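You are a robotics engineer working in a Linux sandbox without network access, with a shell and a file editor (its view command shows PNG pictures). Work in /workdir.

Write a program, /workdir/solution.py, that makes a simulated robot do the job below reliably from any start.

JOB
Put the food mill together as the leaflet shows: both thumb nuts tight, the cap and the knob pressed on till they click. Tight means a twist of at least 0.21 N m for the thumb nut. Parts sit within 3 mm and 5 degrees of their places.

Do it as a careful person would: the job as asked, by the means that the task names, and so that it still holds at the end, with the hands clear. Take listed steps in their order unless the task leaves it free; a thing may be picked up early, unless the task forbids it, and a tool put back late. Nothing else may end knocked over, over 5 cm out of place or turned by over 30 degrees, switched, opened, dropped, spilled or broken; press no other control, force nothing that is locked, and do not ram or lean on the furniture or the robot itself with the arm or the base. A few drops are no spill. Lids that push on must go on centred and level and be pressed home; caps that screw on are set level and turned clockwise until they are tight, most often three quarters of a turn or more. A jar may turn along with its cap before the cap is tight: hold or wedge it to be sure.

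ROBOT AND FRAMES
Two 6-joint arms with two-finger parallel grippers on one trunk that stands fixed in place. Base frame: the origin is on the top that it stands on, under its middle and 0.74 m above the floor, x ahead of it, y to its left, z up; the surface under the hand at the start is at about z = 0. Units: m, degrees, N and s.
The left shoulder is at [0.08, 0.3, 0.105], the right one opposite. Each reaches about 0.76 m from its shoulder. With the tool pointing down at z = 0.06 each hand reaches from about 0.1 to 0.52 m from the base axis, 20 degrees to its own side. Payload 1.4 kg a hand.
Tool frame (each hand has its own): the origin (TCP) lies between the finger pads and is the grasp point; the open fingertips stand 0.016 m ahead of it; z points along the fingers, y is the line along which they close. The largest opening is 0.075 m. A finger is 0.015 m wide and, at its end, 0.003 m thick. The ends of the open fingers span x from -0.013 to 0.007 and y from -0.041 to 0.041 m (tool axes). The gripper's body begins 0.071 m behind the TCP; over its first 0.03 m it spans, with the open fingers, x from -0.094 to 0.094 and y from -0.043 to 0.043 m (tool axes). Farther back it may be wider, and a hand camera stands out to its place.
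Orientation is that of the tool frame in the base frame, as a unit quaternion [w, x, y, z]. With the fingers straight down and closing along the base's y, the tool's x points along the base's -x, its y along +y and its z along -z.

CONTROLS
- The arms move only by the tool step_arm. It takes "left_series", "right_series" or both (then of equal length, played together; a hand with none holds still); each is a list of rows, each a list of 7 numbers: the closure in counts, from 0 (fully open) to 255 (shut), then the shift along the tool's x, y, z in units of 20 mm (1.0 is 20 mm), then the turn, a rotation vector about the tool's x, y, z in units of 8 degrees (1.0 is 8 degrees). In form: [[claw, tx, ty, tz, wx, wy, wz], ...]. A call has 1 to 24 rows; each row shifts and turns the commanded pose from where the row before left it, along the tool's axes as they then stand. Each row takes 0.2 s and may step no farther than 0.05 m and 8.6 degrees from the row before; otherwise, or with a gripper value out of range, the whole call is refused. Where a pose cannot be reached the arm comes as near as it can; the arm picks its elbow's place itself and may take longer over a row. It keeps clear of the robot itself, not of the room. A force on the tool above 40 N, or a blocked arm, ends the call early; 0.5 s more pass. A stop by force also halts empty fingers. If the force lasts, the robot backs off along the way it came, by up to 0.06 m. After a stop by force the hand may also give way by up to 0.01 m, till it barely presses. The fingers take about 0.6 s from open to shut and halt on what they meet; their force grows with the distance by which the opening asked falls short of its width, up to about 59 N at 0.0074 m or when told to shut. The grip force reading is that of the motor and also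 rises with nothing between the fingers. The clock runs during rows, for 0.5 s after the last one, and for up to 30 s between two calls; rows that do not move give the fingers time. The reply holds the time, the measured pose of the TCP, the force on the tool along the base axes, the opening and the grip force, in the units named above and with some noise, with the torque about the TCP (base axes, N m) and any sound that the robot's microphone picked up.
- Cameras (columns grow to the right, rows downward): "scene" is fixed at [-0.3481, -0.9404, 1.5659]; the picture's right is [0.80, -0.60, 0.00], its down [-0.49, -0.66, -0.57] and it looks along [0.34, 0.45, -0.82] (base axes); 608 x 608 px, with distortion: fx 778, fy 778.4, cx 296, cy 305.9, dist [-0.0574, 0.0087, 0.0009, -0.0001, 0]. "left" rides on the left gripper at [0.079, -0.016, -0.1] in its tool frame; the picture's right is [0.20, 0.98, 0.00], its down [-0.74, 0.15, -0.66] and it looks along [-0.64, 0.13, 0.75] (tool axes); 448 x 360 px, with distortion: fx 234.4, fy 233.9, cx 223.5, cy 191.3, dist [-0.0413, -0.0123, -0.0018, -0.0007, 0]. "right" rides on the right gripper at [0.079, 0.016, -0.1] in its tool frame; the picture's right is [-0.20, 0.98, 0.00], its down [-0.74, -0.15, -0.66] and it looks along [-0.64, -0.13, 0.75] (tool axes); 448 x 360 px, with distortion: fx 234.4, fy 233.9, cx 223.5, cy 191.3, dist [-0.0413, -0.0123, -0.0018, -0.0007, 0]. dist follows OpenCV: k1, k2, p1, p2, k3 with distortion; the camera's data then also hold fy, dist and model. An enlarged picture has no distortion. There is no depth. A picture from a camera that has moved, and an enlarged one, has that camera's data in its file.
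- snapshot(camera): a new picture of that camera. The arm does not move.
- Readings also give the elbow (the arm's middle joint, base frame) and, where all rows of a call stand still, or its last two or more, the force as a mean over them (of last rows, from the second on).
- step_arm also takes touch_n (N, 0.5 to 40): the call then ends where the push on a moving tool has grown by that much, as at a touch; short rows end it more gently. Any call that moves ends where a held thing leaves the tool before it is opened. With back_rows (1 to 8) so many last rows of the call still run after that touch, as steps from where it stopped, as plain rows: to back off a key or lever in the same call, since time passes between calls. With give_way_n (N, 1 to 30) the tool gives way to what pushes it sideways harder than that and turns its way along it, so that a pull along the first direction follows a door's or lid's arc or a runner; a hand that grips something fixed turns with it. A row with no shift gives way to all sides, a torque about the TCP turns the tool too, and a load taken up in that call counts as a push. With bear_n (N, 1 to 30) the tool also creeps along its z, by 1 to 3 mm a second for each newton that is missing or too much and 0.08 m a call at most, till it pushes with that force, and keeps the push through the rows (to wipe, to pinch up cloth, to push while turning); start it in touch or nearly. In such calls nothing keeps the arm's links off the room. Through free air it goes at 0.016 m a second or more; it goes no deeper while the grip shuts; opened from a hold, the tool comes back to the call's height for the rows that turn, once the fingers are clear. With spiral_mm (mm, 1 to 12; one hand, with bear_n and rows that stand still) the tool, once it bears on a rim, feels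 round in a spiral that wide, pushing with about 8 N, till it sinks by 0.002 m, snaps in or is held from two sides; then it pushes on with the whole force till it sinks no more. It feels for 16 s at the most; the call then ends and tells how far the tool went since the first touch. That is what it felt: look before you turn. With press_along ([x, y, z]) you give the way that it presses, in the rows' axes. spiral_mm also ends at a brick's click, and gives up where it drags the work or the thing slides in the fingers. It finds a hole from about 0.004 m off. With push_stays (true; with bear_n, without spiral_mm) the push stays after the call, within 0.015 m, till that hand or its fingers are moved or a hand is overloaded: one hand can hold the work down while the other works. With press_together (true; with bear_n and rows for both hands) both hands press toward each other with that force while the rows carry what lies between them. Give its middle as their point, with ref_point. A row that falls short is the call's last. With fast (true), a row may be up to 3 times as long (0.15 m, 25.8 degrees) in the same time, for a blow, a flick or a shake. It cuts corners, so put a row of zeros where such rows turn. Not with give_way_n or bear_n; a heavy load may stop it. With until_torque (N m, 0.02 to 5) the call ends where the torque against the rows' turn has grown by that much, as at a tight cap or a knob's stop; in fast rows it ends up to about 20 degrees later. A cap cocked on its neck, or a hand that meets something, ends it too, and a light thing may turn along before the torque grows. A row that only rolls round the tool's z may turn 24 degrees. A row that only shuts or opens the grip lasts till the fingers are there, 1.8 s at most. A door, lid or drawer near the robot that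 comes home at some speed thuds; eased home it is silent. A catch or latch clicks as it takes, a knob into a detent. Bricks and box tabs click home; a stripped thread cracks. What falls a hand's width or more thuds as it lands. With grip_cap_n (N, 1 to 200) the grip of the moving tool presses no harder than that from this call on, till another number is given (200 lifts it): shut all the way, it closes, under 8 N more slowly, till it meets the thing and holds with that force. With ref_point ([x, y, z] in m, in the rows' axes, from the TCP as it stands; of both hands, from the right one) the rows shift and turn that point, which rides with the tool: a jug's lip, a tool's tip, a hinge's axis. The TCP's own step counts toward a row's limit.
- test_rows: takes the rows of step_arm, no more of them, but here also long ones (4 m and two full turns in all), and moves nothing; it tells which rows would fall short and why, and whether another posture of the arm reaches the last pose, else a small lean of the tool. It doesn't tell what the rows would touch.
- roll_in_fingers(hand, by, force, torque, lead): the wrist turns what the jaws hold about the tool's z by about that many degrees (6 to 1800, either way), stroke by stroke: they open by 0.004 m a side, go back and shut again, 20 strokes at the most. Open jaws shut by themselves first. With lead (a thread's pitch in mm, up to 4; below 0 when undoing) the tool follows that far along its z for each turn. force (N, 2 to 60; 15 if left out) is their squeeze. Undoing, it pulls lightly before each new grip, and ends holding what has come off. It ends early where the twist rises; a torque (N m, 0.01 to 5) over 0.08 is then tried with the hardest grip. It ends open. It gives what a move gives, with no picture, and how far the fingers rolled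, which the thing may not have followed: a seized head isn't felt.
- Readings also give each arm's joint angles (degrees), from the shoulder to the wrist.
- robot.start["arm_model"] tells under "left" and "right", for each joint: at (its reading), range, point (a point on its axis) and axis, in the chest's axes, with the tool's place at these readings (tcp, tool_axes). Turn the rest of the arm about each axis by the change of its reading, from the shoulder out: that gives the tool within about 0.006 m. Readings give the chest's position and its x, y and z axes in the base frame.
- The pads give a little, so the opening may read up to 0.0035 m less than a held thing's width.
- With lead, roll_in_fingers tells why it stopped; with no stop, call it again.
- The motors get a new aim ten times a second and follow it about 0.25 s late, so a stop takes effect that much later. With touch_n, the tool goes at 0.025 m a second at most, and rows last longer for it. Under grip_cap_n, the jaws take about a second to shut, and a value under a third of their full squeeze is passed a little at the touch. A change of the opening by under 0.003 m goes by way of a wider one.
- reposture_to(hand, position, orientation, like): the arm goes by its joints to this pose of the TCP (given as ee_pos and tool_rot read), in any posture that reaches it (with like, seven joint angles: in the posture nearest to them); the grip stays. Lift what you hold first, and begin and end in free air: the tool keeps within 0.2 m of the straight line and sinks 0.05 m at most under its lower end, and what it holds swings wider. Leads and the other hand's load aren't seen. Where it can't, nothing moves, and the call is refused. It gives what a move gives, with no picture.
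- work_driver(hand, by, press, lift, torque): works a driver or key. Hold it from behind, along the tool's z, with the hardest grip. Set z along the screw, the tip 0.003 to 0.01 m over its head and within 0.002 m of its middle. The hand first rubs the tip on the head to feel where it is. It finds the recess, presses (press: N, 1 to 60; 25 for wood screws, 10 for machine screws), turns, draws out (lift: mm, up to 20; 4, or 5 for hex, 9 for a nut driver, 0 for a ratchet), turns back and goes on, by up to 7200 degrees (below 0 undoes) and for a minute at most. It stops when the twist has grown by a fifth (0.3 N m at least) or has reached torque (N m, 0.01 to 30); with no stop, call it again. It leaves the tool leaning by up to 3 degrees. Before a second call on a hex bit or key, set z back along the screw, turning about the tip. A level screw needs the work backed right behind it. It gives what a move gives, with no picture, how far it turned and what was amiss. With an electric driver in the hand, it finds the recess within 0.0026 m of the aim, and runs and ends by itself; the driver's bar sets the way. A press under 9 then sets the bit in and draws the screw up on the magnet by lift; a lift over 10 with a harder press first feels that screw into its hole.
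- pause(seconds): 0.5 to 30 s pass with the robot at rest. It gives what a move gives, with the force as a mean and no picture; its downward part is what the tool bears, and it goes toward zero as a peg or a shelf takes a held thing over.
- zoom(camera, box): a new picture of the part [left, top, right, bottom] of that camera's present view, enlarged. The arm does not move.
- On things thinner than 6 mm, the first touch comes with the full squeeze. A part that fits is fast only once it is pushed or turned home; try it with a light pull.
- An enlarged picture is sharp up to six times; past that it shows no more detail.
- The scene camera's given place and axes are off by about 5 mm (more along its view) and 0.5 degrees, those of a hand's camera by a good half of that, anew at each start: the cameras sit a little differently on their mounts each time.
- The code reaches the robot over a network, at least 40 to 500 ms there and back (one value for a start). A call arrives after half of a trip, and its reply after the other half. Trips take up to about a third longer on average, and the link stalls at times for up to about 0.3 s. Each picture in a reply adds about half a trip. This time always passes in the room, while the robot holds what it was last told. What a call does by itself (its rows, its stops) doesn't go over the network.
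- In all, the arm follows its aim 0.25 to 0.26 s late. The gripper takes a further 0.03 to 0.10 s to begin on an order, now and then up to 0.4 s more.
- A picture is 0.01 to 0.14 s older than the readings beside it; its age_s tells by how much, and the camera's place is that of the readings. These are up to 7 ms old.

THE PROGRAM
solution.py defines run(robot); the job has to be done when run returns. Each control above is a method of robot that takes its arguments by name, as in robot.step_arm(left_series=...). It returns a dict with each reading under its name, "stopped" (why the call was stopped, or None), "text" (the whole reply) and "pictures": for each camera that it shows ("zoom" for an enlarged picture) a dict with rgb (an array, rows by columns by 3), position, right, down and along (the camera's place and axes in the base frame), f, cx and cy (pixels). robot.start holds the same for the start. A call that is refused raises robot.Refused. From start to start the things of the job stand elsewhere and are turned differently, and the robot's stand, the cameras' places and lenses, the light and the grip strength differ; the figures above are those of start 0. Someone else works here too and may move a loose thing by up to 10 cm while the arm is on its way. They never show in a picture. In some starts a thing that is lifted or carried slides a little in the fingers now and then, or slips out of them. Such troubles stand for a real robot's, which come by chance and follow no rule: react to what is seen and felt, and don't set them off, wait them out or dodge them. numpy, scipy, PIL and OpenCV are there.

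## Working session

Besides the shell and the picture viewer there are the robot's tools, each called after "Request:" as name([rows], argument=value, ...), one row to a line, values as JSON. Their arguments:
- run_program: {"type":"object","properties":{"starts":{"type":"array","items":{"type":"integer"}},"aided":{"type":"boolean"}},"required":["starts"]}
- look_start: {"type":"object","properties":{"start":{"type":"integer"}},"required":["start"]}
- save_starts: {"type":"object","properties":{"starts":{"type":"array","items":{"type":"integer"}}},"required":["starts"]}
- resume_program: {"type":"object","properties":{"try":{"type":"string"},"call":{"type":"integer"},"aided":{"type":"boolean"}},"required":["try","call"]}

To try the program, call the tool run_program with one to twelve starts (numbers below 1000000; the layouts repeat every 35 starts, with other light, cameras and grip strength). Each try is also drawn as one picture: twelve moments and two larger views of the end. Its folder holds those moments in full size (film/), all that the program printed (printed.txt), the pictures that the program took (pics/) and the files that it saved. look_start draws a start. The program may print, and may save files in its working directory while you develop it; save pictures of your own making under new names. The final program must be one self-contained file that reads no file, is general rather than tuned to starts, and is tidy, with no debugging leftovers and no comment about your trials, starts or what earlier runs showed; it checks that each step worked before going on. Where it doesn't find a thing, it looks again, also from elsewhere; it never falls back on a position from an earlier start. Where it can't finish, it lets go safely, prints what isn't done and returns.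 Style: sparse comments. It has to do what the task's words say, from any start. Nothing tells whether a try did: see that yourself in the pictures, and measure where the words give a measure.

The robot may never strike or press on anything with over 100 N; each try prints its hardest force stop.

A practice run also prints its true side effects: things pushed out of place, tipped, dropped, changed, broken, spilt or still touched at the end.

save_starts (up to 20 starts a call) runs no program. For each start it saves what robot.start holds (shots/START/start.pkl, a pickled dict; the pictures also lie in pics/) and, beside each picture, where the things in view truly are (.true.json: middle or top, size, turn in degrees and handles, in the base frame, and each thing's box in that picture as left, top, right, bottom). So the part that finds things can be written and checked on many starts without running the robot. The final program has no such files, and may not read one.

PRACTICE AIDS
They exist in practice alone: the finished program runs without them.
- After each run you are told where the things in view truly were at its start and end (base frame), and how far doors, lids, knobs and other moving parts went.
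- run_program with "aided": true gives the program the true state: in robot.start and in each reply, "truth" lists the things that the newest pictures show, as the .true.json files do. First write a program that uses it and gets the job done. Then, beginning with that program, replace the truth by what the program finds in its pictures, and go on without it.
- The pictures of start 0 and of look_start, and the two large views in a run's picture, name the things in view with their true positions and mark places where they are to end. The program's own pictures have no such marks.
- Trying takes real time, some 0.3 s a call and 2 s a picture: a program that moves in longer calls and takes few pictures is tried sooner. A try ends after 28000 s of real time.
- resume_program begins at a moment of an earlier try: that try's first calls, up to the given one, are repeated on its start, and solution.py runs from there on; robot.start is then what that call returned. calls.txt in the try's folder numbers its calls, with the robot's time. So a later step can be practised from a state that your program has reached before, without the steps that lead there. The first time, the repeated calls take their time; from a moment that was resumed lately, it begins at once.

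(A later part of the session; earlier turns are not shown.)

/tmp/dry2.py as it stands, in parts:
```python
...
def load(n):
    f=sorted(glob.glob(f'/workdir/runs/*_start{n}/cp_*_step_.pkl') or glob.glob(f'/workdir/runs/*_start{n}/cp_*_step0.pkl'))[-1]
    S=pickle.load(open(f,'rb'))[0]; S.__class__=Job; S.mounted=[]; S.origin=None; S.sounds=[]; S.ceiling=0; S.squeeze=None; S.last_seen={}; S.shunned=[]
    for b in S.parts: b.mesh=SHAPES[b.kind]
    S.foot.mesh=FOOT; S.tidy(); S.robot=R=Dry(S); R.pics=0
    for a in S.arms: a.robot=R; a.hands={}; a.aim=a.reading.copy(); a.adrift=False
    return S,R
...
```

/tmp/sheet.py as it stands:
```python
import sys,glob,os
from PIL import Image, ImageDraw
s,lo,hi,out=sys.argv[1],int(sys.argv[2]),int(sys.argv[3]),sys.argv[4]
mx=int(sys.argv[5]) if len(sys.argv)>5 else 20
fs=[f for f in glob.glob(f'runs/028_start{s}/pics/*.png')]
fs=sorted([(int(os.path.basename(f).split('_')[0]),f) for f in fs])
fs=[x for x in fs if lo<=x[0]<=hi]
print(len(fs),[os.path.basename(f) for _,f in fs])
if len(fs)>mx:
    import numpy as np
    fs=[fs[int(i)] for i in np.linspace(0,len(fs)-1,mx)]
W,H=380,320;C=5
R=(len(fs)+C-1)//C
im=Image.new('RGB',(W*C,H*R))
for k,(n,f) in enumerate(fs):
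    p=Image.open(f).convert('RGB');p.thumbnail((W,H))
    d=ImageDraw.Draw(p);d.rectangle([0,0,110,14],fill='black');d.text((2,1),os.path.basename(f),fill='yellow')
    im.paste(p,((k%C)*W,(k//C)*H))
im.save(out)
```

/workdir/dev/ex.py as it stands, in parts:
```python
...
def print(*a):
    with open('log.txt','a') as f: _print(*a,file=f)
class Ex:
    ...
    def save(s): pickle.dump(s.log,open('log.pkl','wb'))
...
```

View /tmp/a.png

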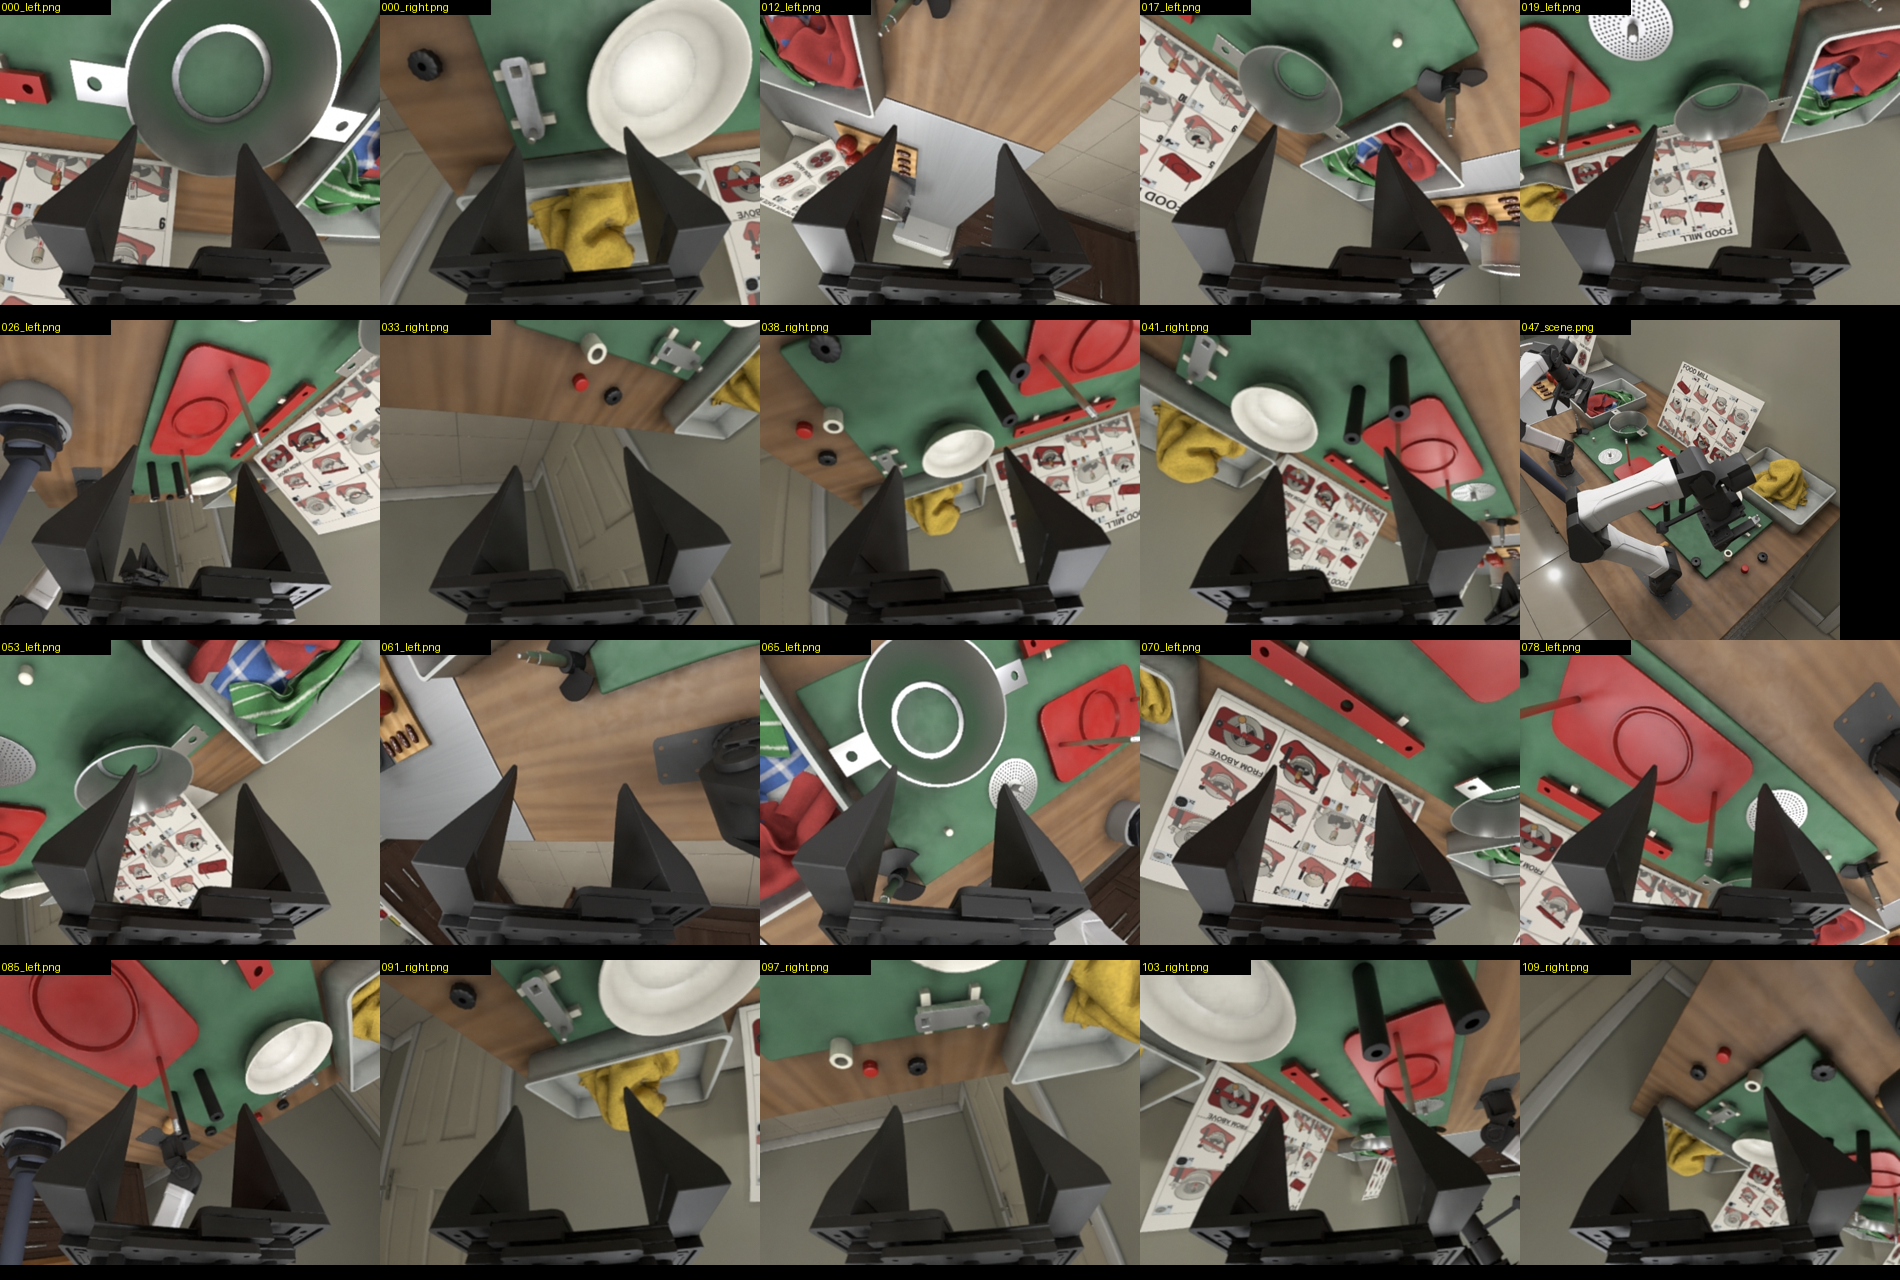

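View /workdir/runs/028_start347/film.png

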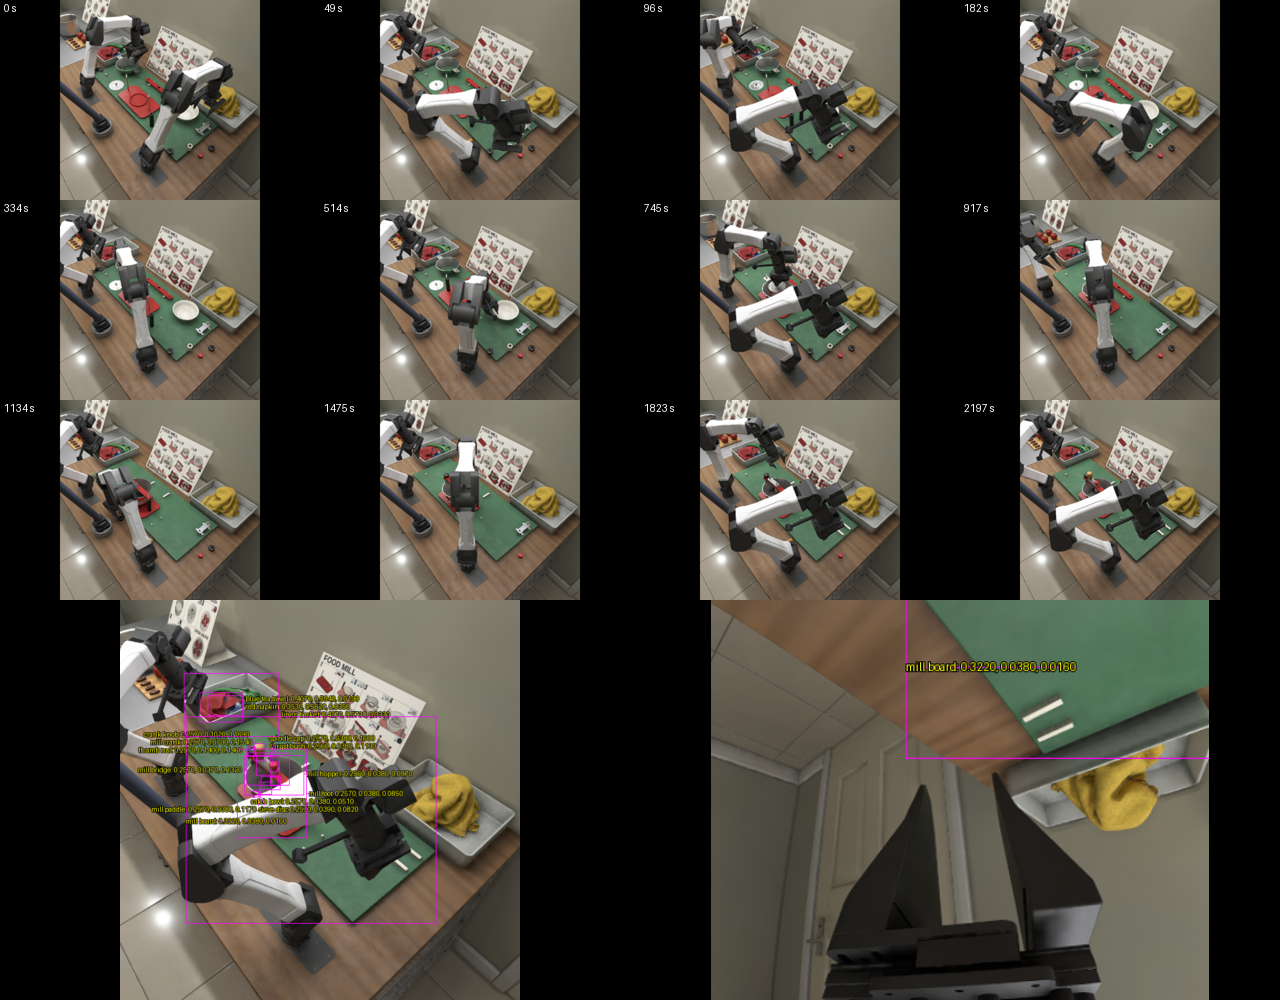

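```bash
cd /workdir; cat > /tmp/k.py <<'EOF'
import json,glob,os,numpy as np
from PIL import Image, ImageDraw
d='runs/028_start347/pics/'
def cam(n):
    return json.load(open(d+n+'.json'))
j=cam('1163_right');print(j)
def ray(j,u,v):
    r=np.array(j['right'])*(u-j['cx'])/j['f']+np.array(j['down'])*(v-j['cy'])/j['f']+np.array(j['along'])
    p=np.array(j['position']);t=(0.015-p[2])/r[2];return p+t*r
K=ray(j,(1652-1520)*448/380,(742-640)*448/380);print(K)
out=[]
for f in sorted(glob.glob(d+'*.png'),key=lambda f:int(os.path.basename(f).split('_')[0])):
    n=os.path.basename(f)[:-4]
    if 'zoom' in n or 'scene' in n or int(n.split('_')[0])>1170: continue
    try:j=cam(n)
    except: continue
    q=K-np.array(j['position']);z=q@np.array(j['along'])
    if z<0.05: continue
    u=j['cx']+j['f']*(q@np.array(j['right']))/z;v=j['cy']+j['f']*(q@np.array(j['down']))/z
    if 0<u<448 and 0<v<330:
        r=max(28,j['f']*0.06/z)
        p=Image.open(f).convert('RGB').crop((int(u-r),int(v-r),int(u+r),int(v+r))).resize((240,240),Image.LANCZOS)
        ImageDraw.Draw(p).text((2,1),n,fill='yellow');out.append(p)
out=out[:40];C=8
im=Image.new('RGB',(240*C,240*((len(out)+C-1)//C)))
for k,p in enumerate(out): im.paste(p,((k%C)*240,(k//C)*240))
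im.save('/tmp/k.png')
EOF
python /tmp/k.py
```

```text
{'position': [0.0781, -0.1137, 0.1688], 'right': [0.509, 0.8599, -0.0386], 'down': [0.5861, -0.3134, 0.7471], 'along': [0.6304, -0.4029, -0.6636], 'f': 234.4, 'cx': 223.5, 'cy': 191.3, 'fy': 233.9, 'dist': [-0.0413, -0.0123, -0.0018, -0.0007, 0], 'model': 'radial', 'age_s': 0.139}
[ 0.1315358  -0.21115997  0.015     ]
```

View /tmp/k.png

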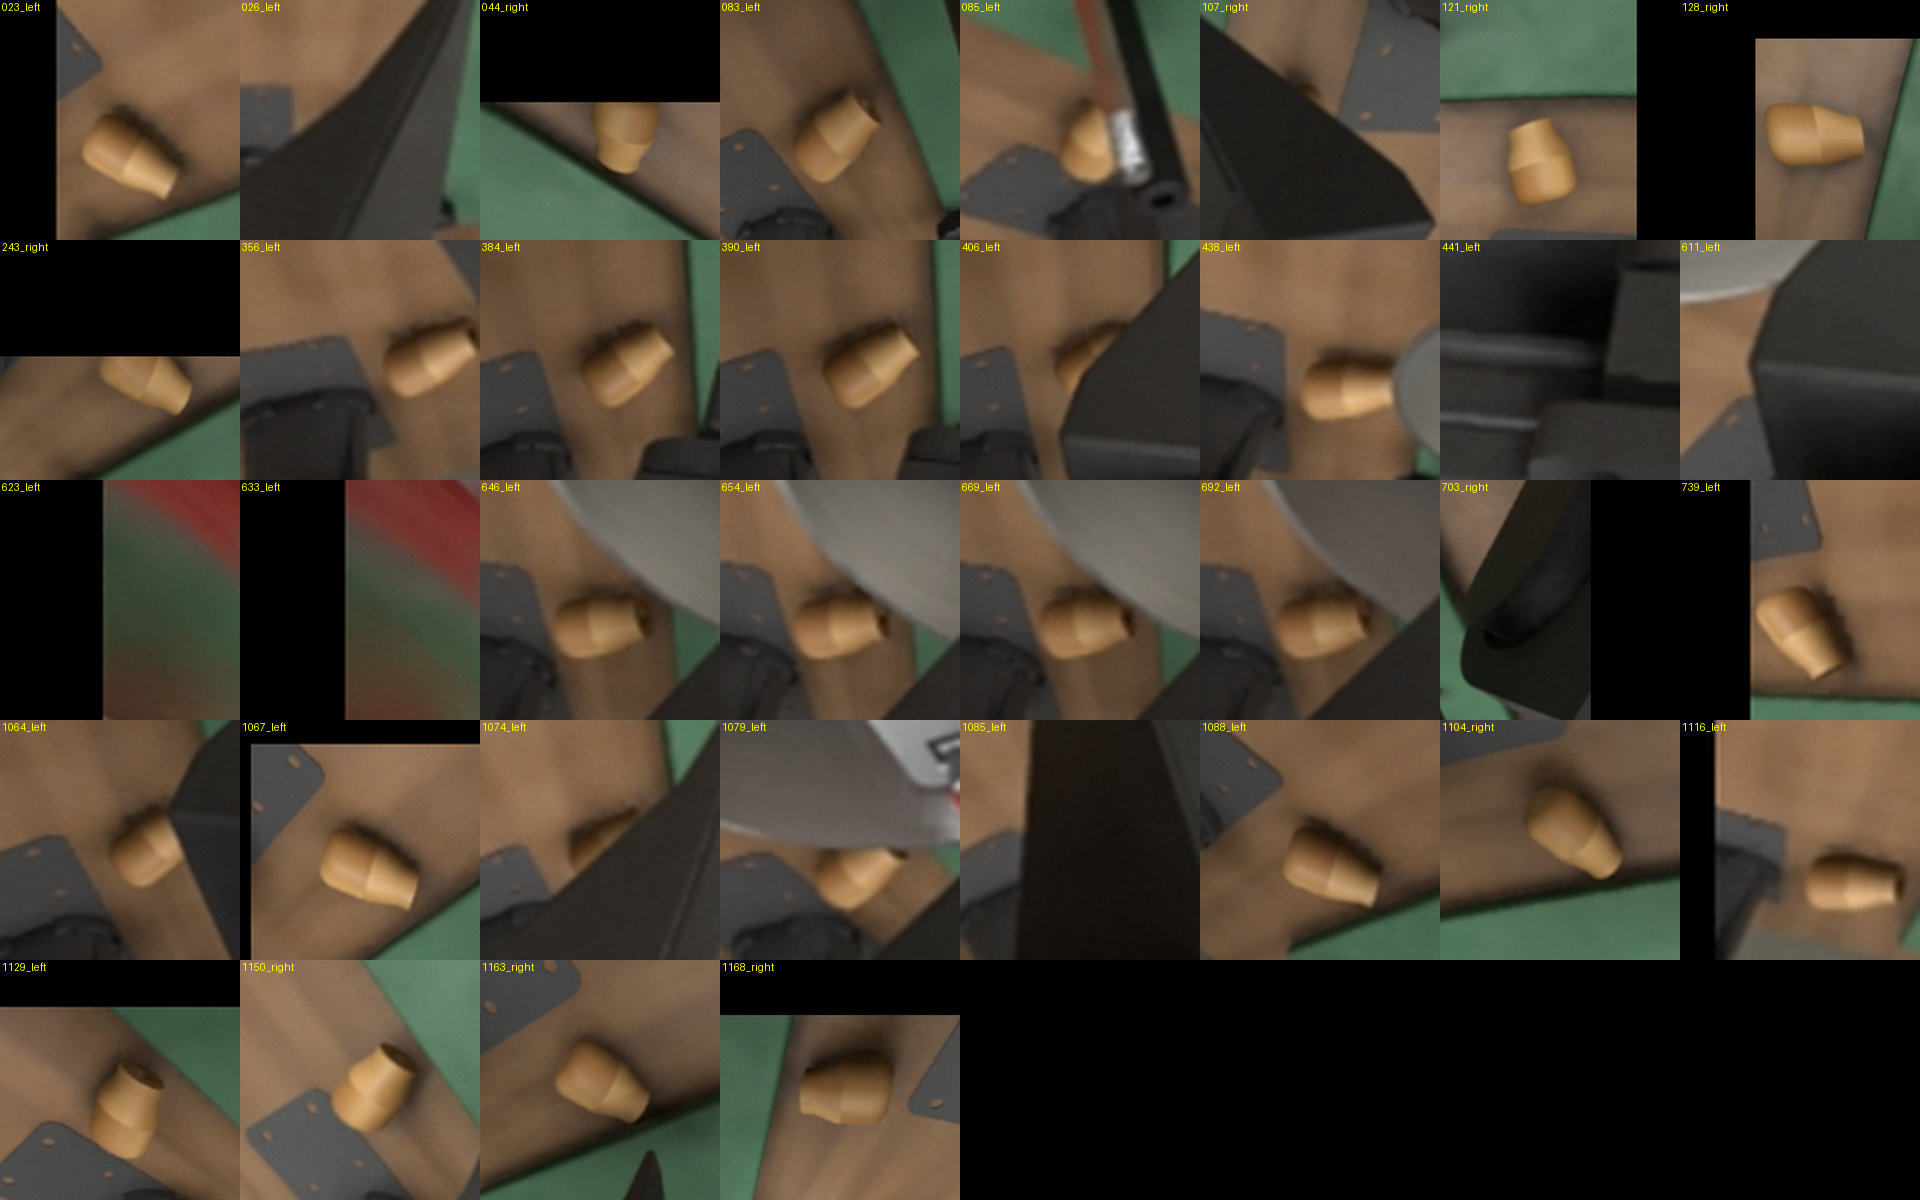

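```bash
cd /workdir; for d in runs/028_start*; do echo $d $(wc -l < $d/calls.txt) $(tail -1 $d/calls.txt); done; cat runs/028_start*/calls.txt | cut -d' ' -f4- | sort | uniq -c | sort -rn | head -20; python /tmp/sheet.py 340 130 760 /tmp/a.png 30 >/dev/null;  python /tmp/sheet.py 340 760 1400 /tmp/b.png 30 >/dev/null
```

```text
runs/028_start319 1005 1005 1643.3 s step_arm
runs/028_start336 1040 1040 1703.6 s step_arm
runs/028_start337 952 952 1562.4 s step_arm
runs/028_start338 1029 1029 1697.0 s step_arm
runs/028_start339 940 940 1551.2 s step_arm
runs/028_start340 1280 1280 2244.8 s step_arm
runs/028_start341 1205 1205 1915.2 s step_arm
runs/028_start342 1069 1069 2233.9 s step_arm
runs/028_start343 1170 1170 2052.9 s step_arm
runs/028_start346 962 962 1570.4 s step_arm
runs/028_start347 1238 1238 2196.9 s step_arm
runs/028_start349 883 883 1656.4 s step_arm
   7984 step_arm
   2545 zoom
   1130 snapshot
    885 reposture_to
    229 test_rows
```

View /tmp/a.png

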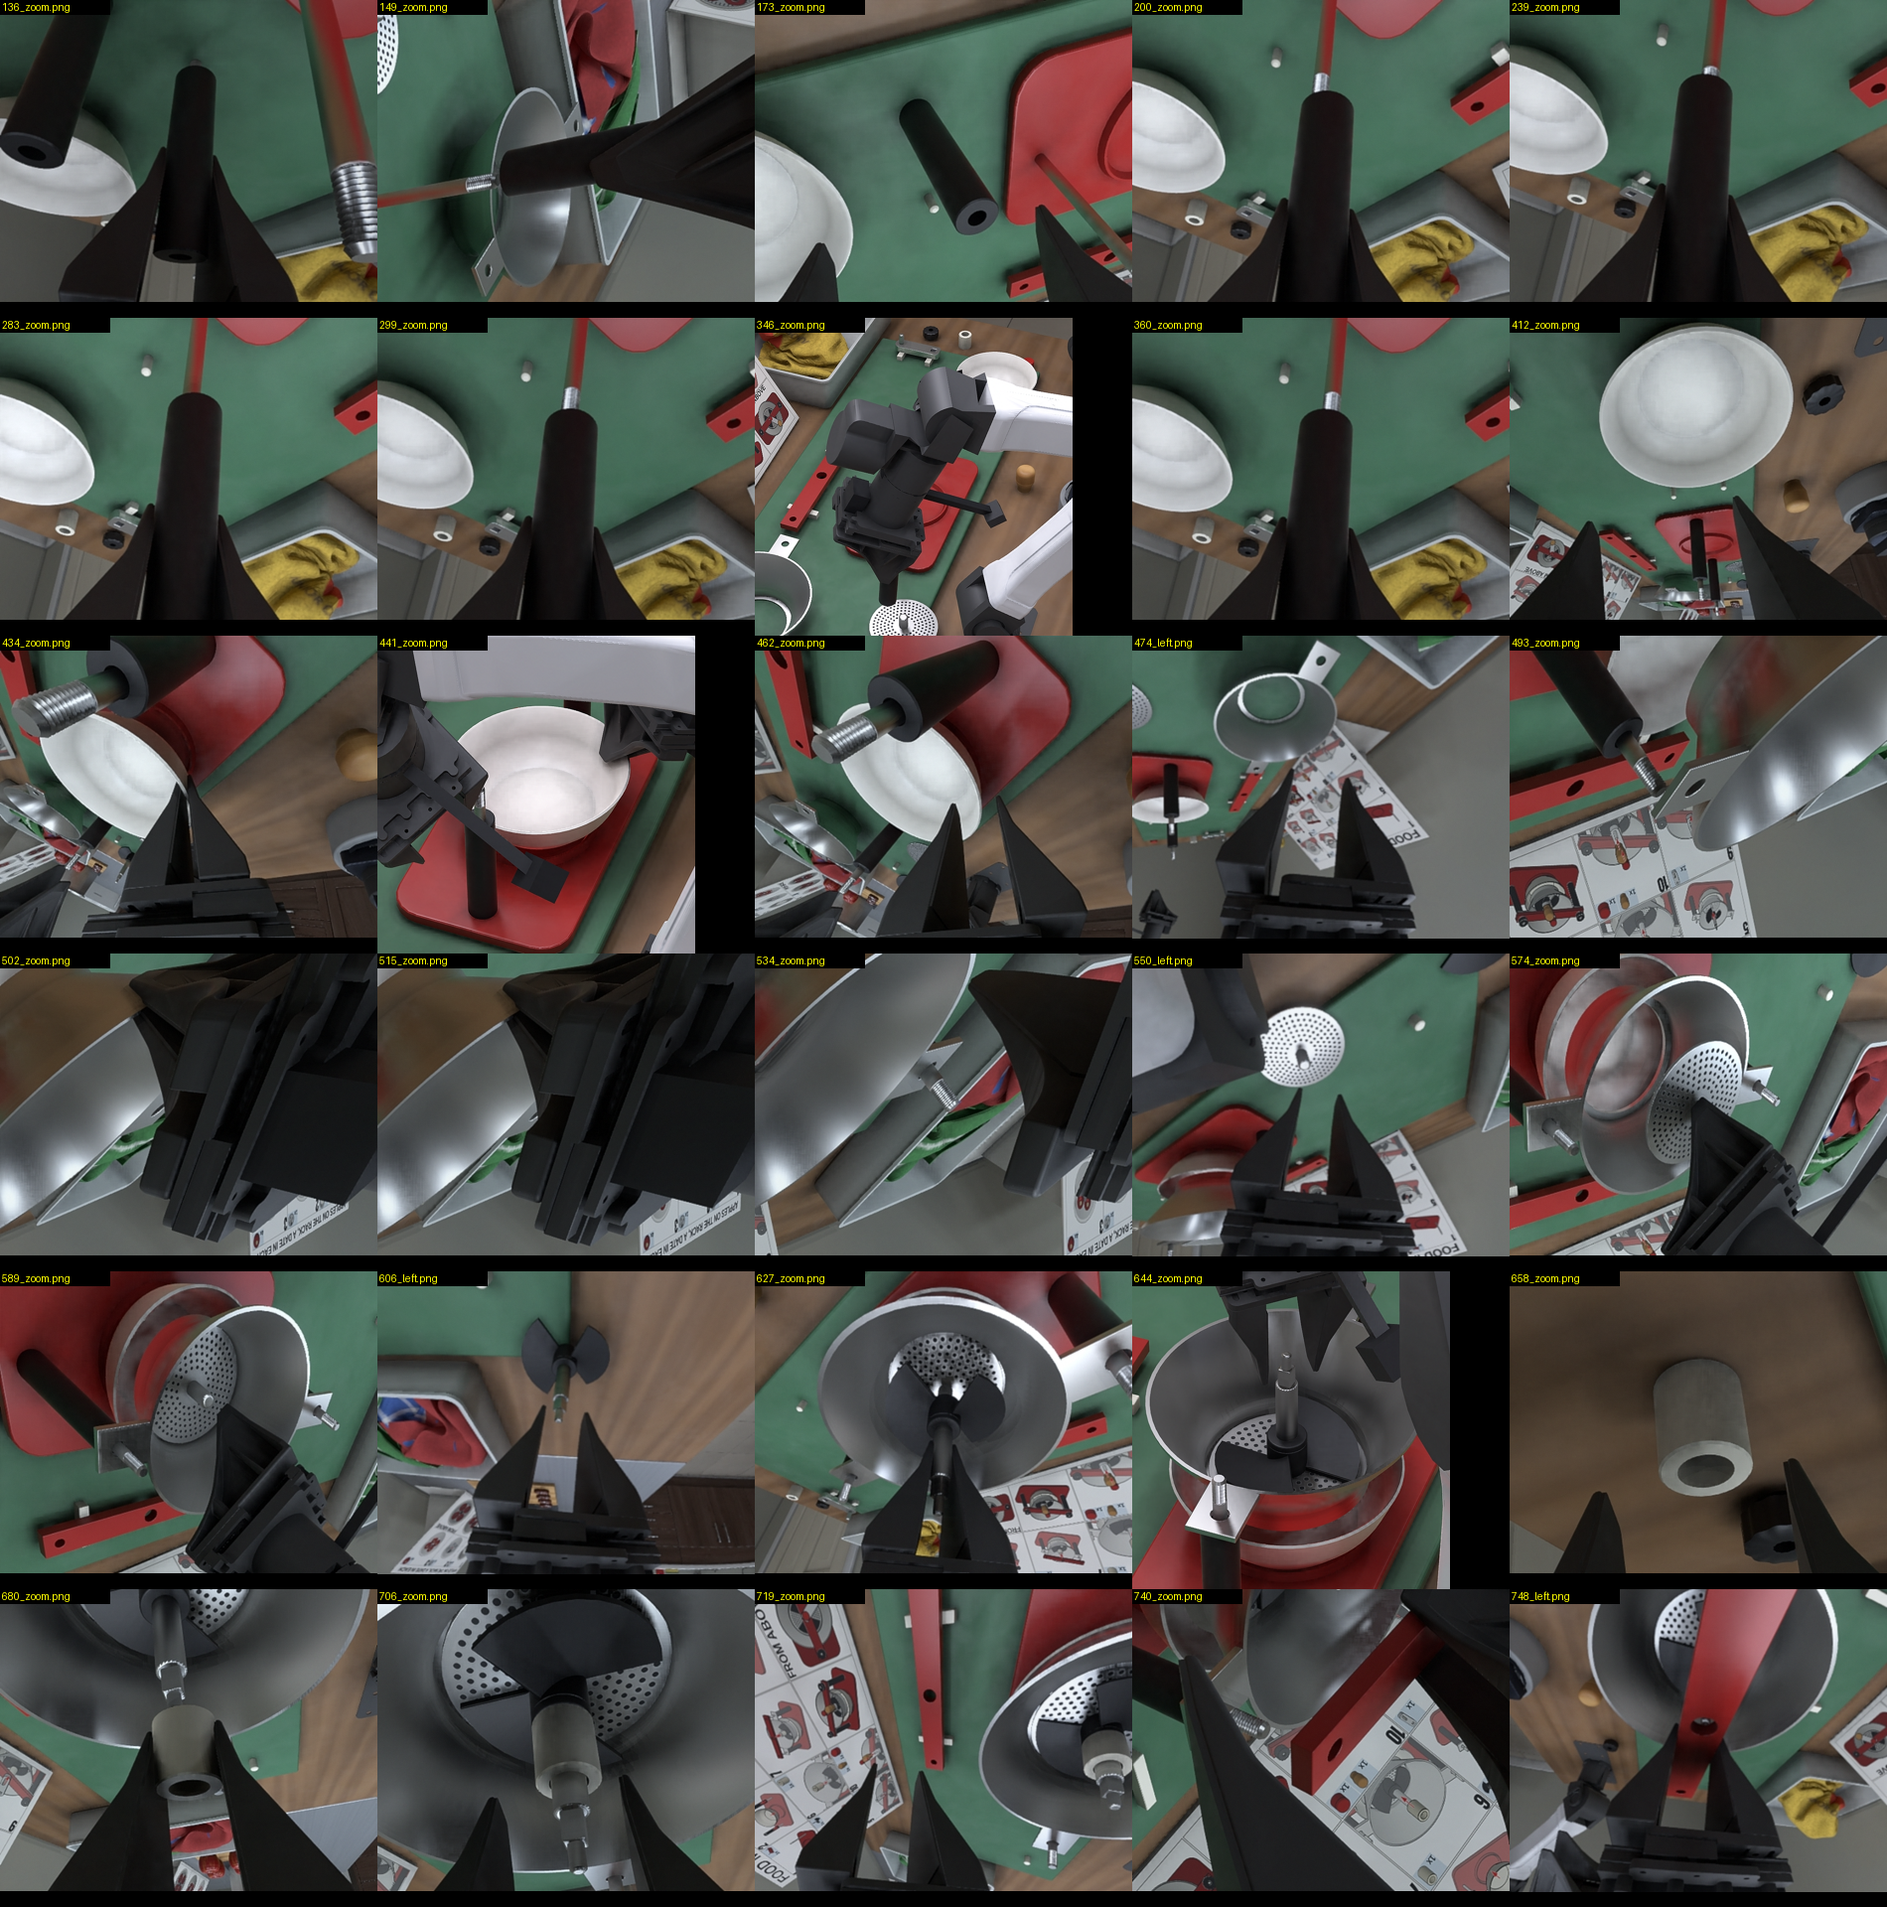

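View /tmp/b.png

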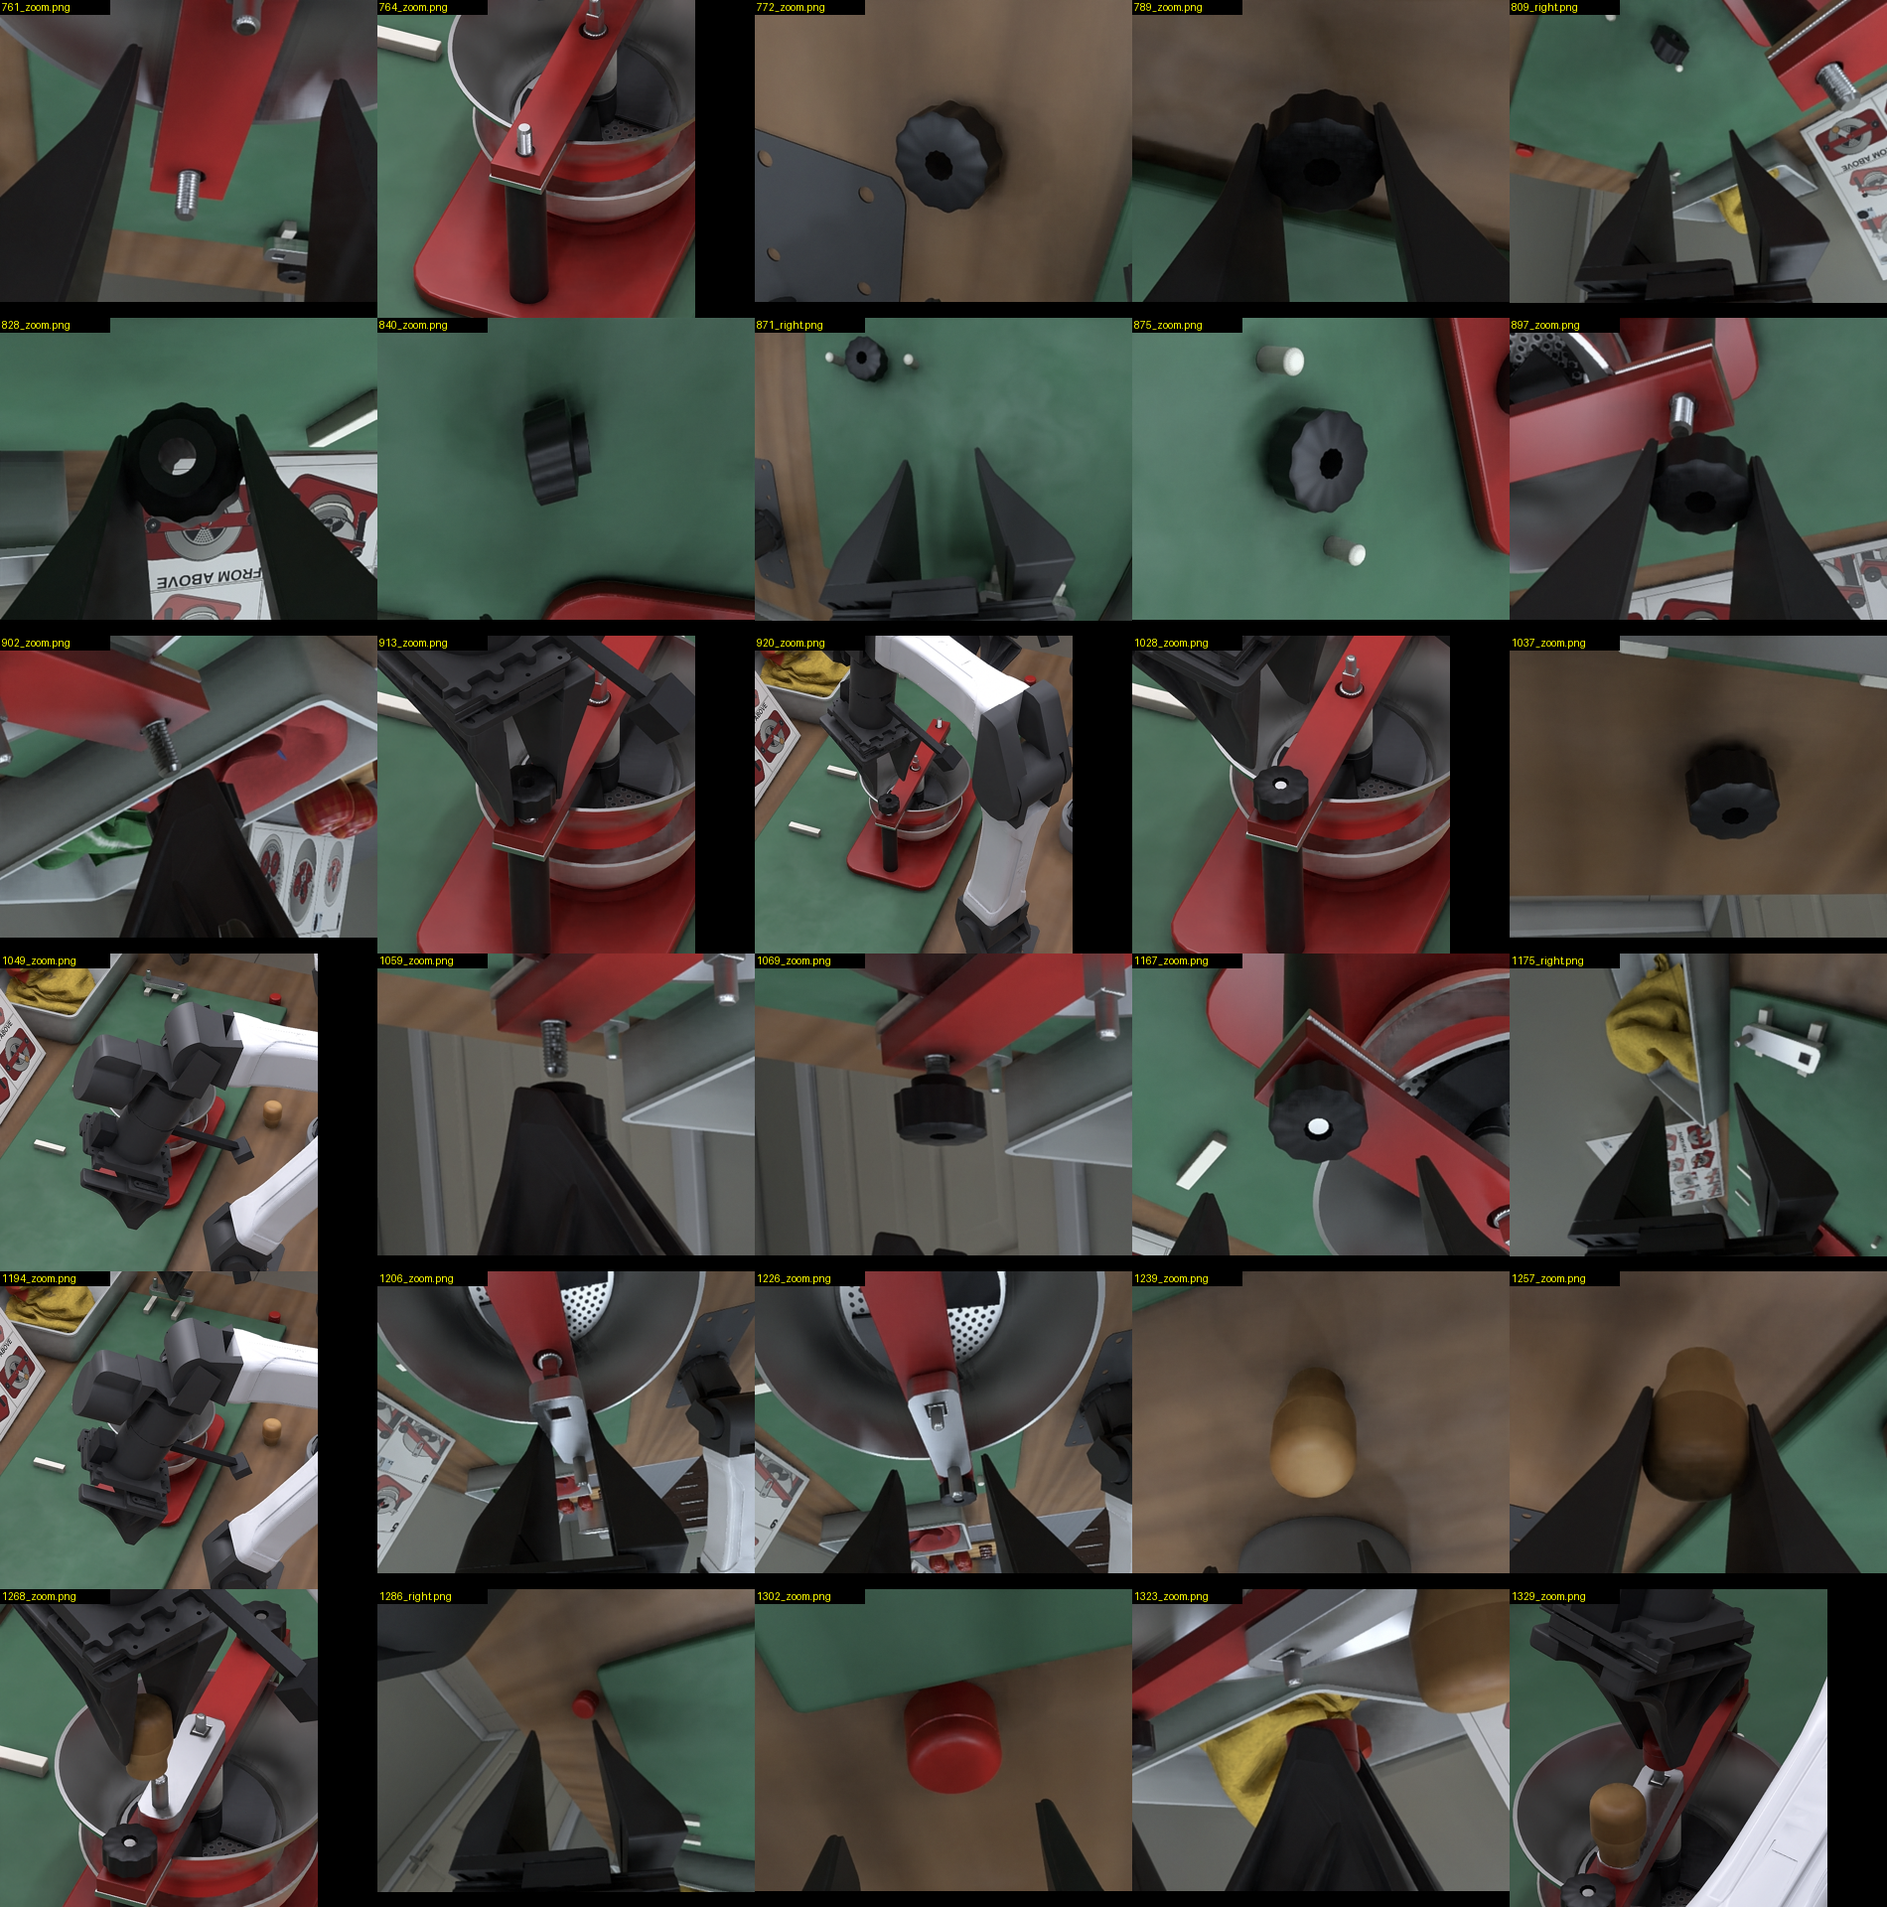

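```bash
cd /workdir; python /tmp/sheet.py 340 771 897 /tmp/a.png 25; sed -n '745,790p' runs/028_start340/calls.txt | tr '\n' ';'; grep -n "def \|^class " solution.py | sed -n '/class Job/,$p' | head -80
```

```text
29 ['771_right.png', '772_zoom.png', '776_right.png', '777_zoom.png', '781_zoom.png', '789_zoom.png', '795_zoom.png', '806_right.png', '807_zoom.png', '809_right.png', '810_zoom.png', '814_zoom.png', '823_zoom.png', '828_zoom.png', '835_right.png', '836_zoom.png', '839_right.png', '840_zoom.png', '844_zoom.png', '852_zoom.png', '857_zoom.png', '871_right.png', '872_zoom.png', '874_right.png', '875_zoom.png', '882_zoom.png', '890_zoom.png', '891_zoom.png', '897_zoom.png']
745 1222.0 s step_arm;746 1222.9 s reposture_to;747 1225.8 s step_arm;748 1226.0 s snapshot;749 1226.3 s zoom;750 1230.5 s step_arm;751 1230.7 s snapshot;752 1231.0 s zoom;753 1258.5 s step_arm;754 1264.0 s step_arm;755 1265.1 s step_arm;756 1265.3 s zoom;757 1268.2 s step_arm;758 1269.3 s step_arm;759 1271.3 s step_arm;760 1272.4 s step_arm;761 1273.6 s step_arm;762 1274.8 s step_arm;763 1276.7 s step_arm;764 1278.8 s step_arm;765 1279.0 s zoom;766 1280.0 s reposture_to;767 1284.6 s step_arm;768 1286.5 s step_arm;769 1286.7 s zoom;770 1289.1 s step_arm;771 1290.2 s step_arm;772 1291.5 s step_arm;773 1292.8 s step_arm;774 1295.1 s step_arm;775 1298.2 s step_arm;776 1298.4 s snapshot;777 1298.7 s zoom;778 1299.7 s reposture_to;779 1302.6 s step_arm;780 1302.8 s snapshot;781 1303.1 s zoom;782 1312.2 s step_arm;783 1313.4 s step_arm;784 1318.1 s step_arm;785 1318.3 s zoom;786 1321.3 s step_arm;787 1322.4 s step_arm;788 1323.5 s step_arm;789 1324.6 s step_arm;790 1325.8 s step_arm;2146:class Job(Hands):
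2150:    def squared(self, T):
2154:    def find_stack(self):
2177:    def watch(self, arm, seat, scatter=0.0):
2192:    def measure(self, arm, part, seat):
2233:    def course(self, arm, seat, twist, heights, nudges=np.eye(4)):
2243:    def offset(self, seat, part):
2248:    def height(self, arm, seat):
2251:    def slide(self, arm, seat, twist, height, pace=0.15):
2256:    def centre(self, arm, seat, twist, height, sideways, tries):
2260:    def hover(self, arm, seat, twist):
2268:    def line_up(self, arm, seat, twist):
2283:    def rub(self, arm, seat, twist, height, reach):
2291:    def sidestep(self, seat, twist, misses):
2296:        def near(others):
2301:    def descend(self, arm, seat, twist, bottom):
2323:    def lower(self, arm, seat, twist, bottom=0.0):
2336:    def true_up(self, arm, seat, twist):
2344:    def clicked(self):
2347:    def press_on(self, arm, seat, twist):
2359:    def seated(self, arm, seat, part, bottom=0.0):
2371:    def insert(self, arm, seat, twist):
2391:    def drop_load(self, arm, seat):
2403:    def recover(self, seat, twist, keep):
2421:    def mount(self, seat):
2449:    def stroke(self, arm, seat, nut, raised=0.0):
2460:    def grip_nut(self, arm, path, at, force):
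2472:    def tighten(self, arm, seat, path):
2484:    def screw_down(self, seat, nut):
2517:    def shut_in(self, part):
2527:    def make_room(self):
2540:    def assemble(self):
2546:    def do(self, seat):
2551:    def stand_clear(self):
2561:def run(robot):
```

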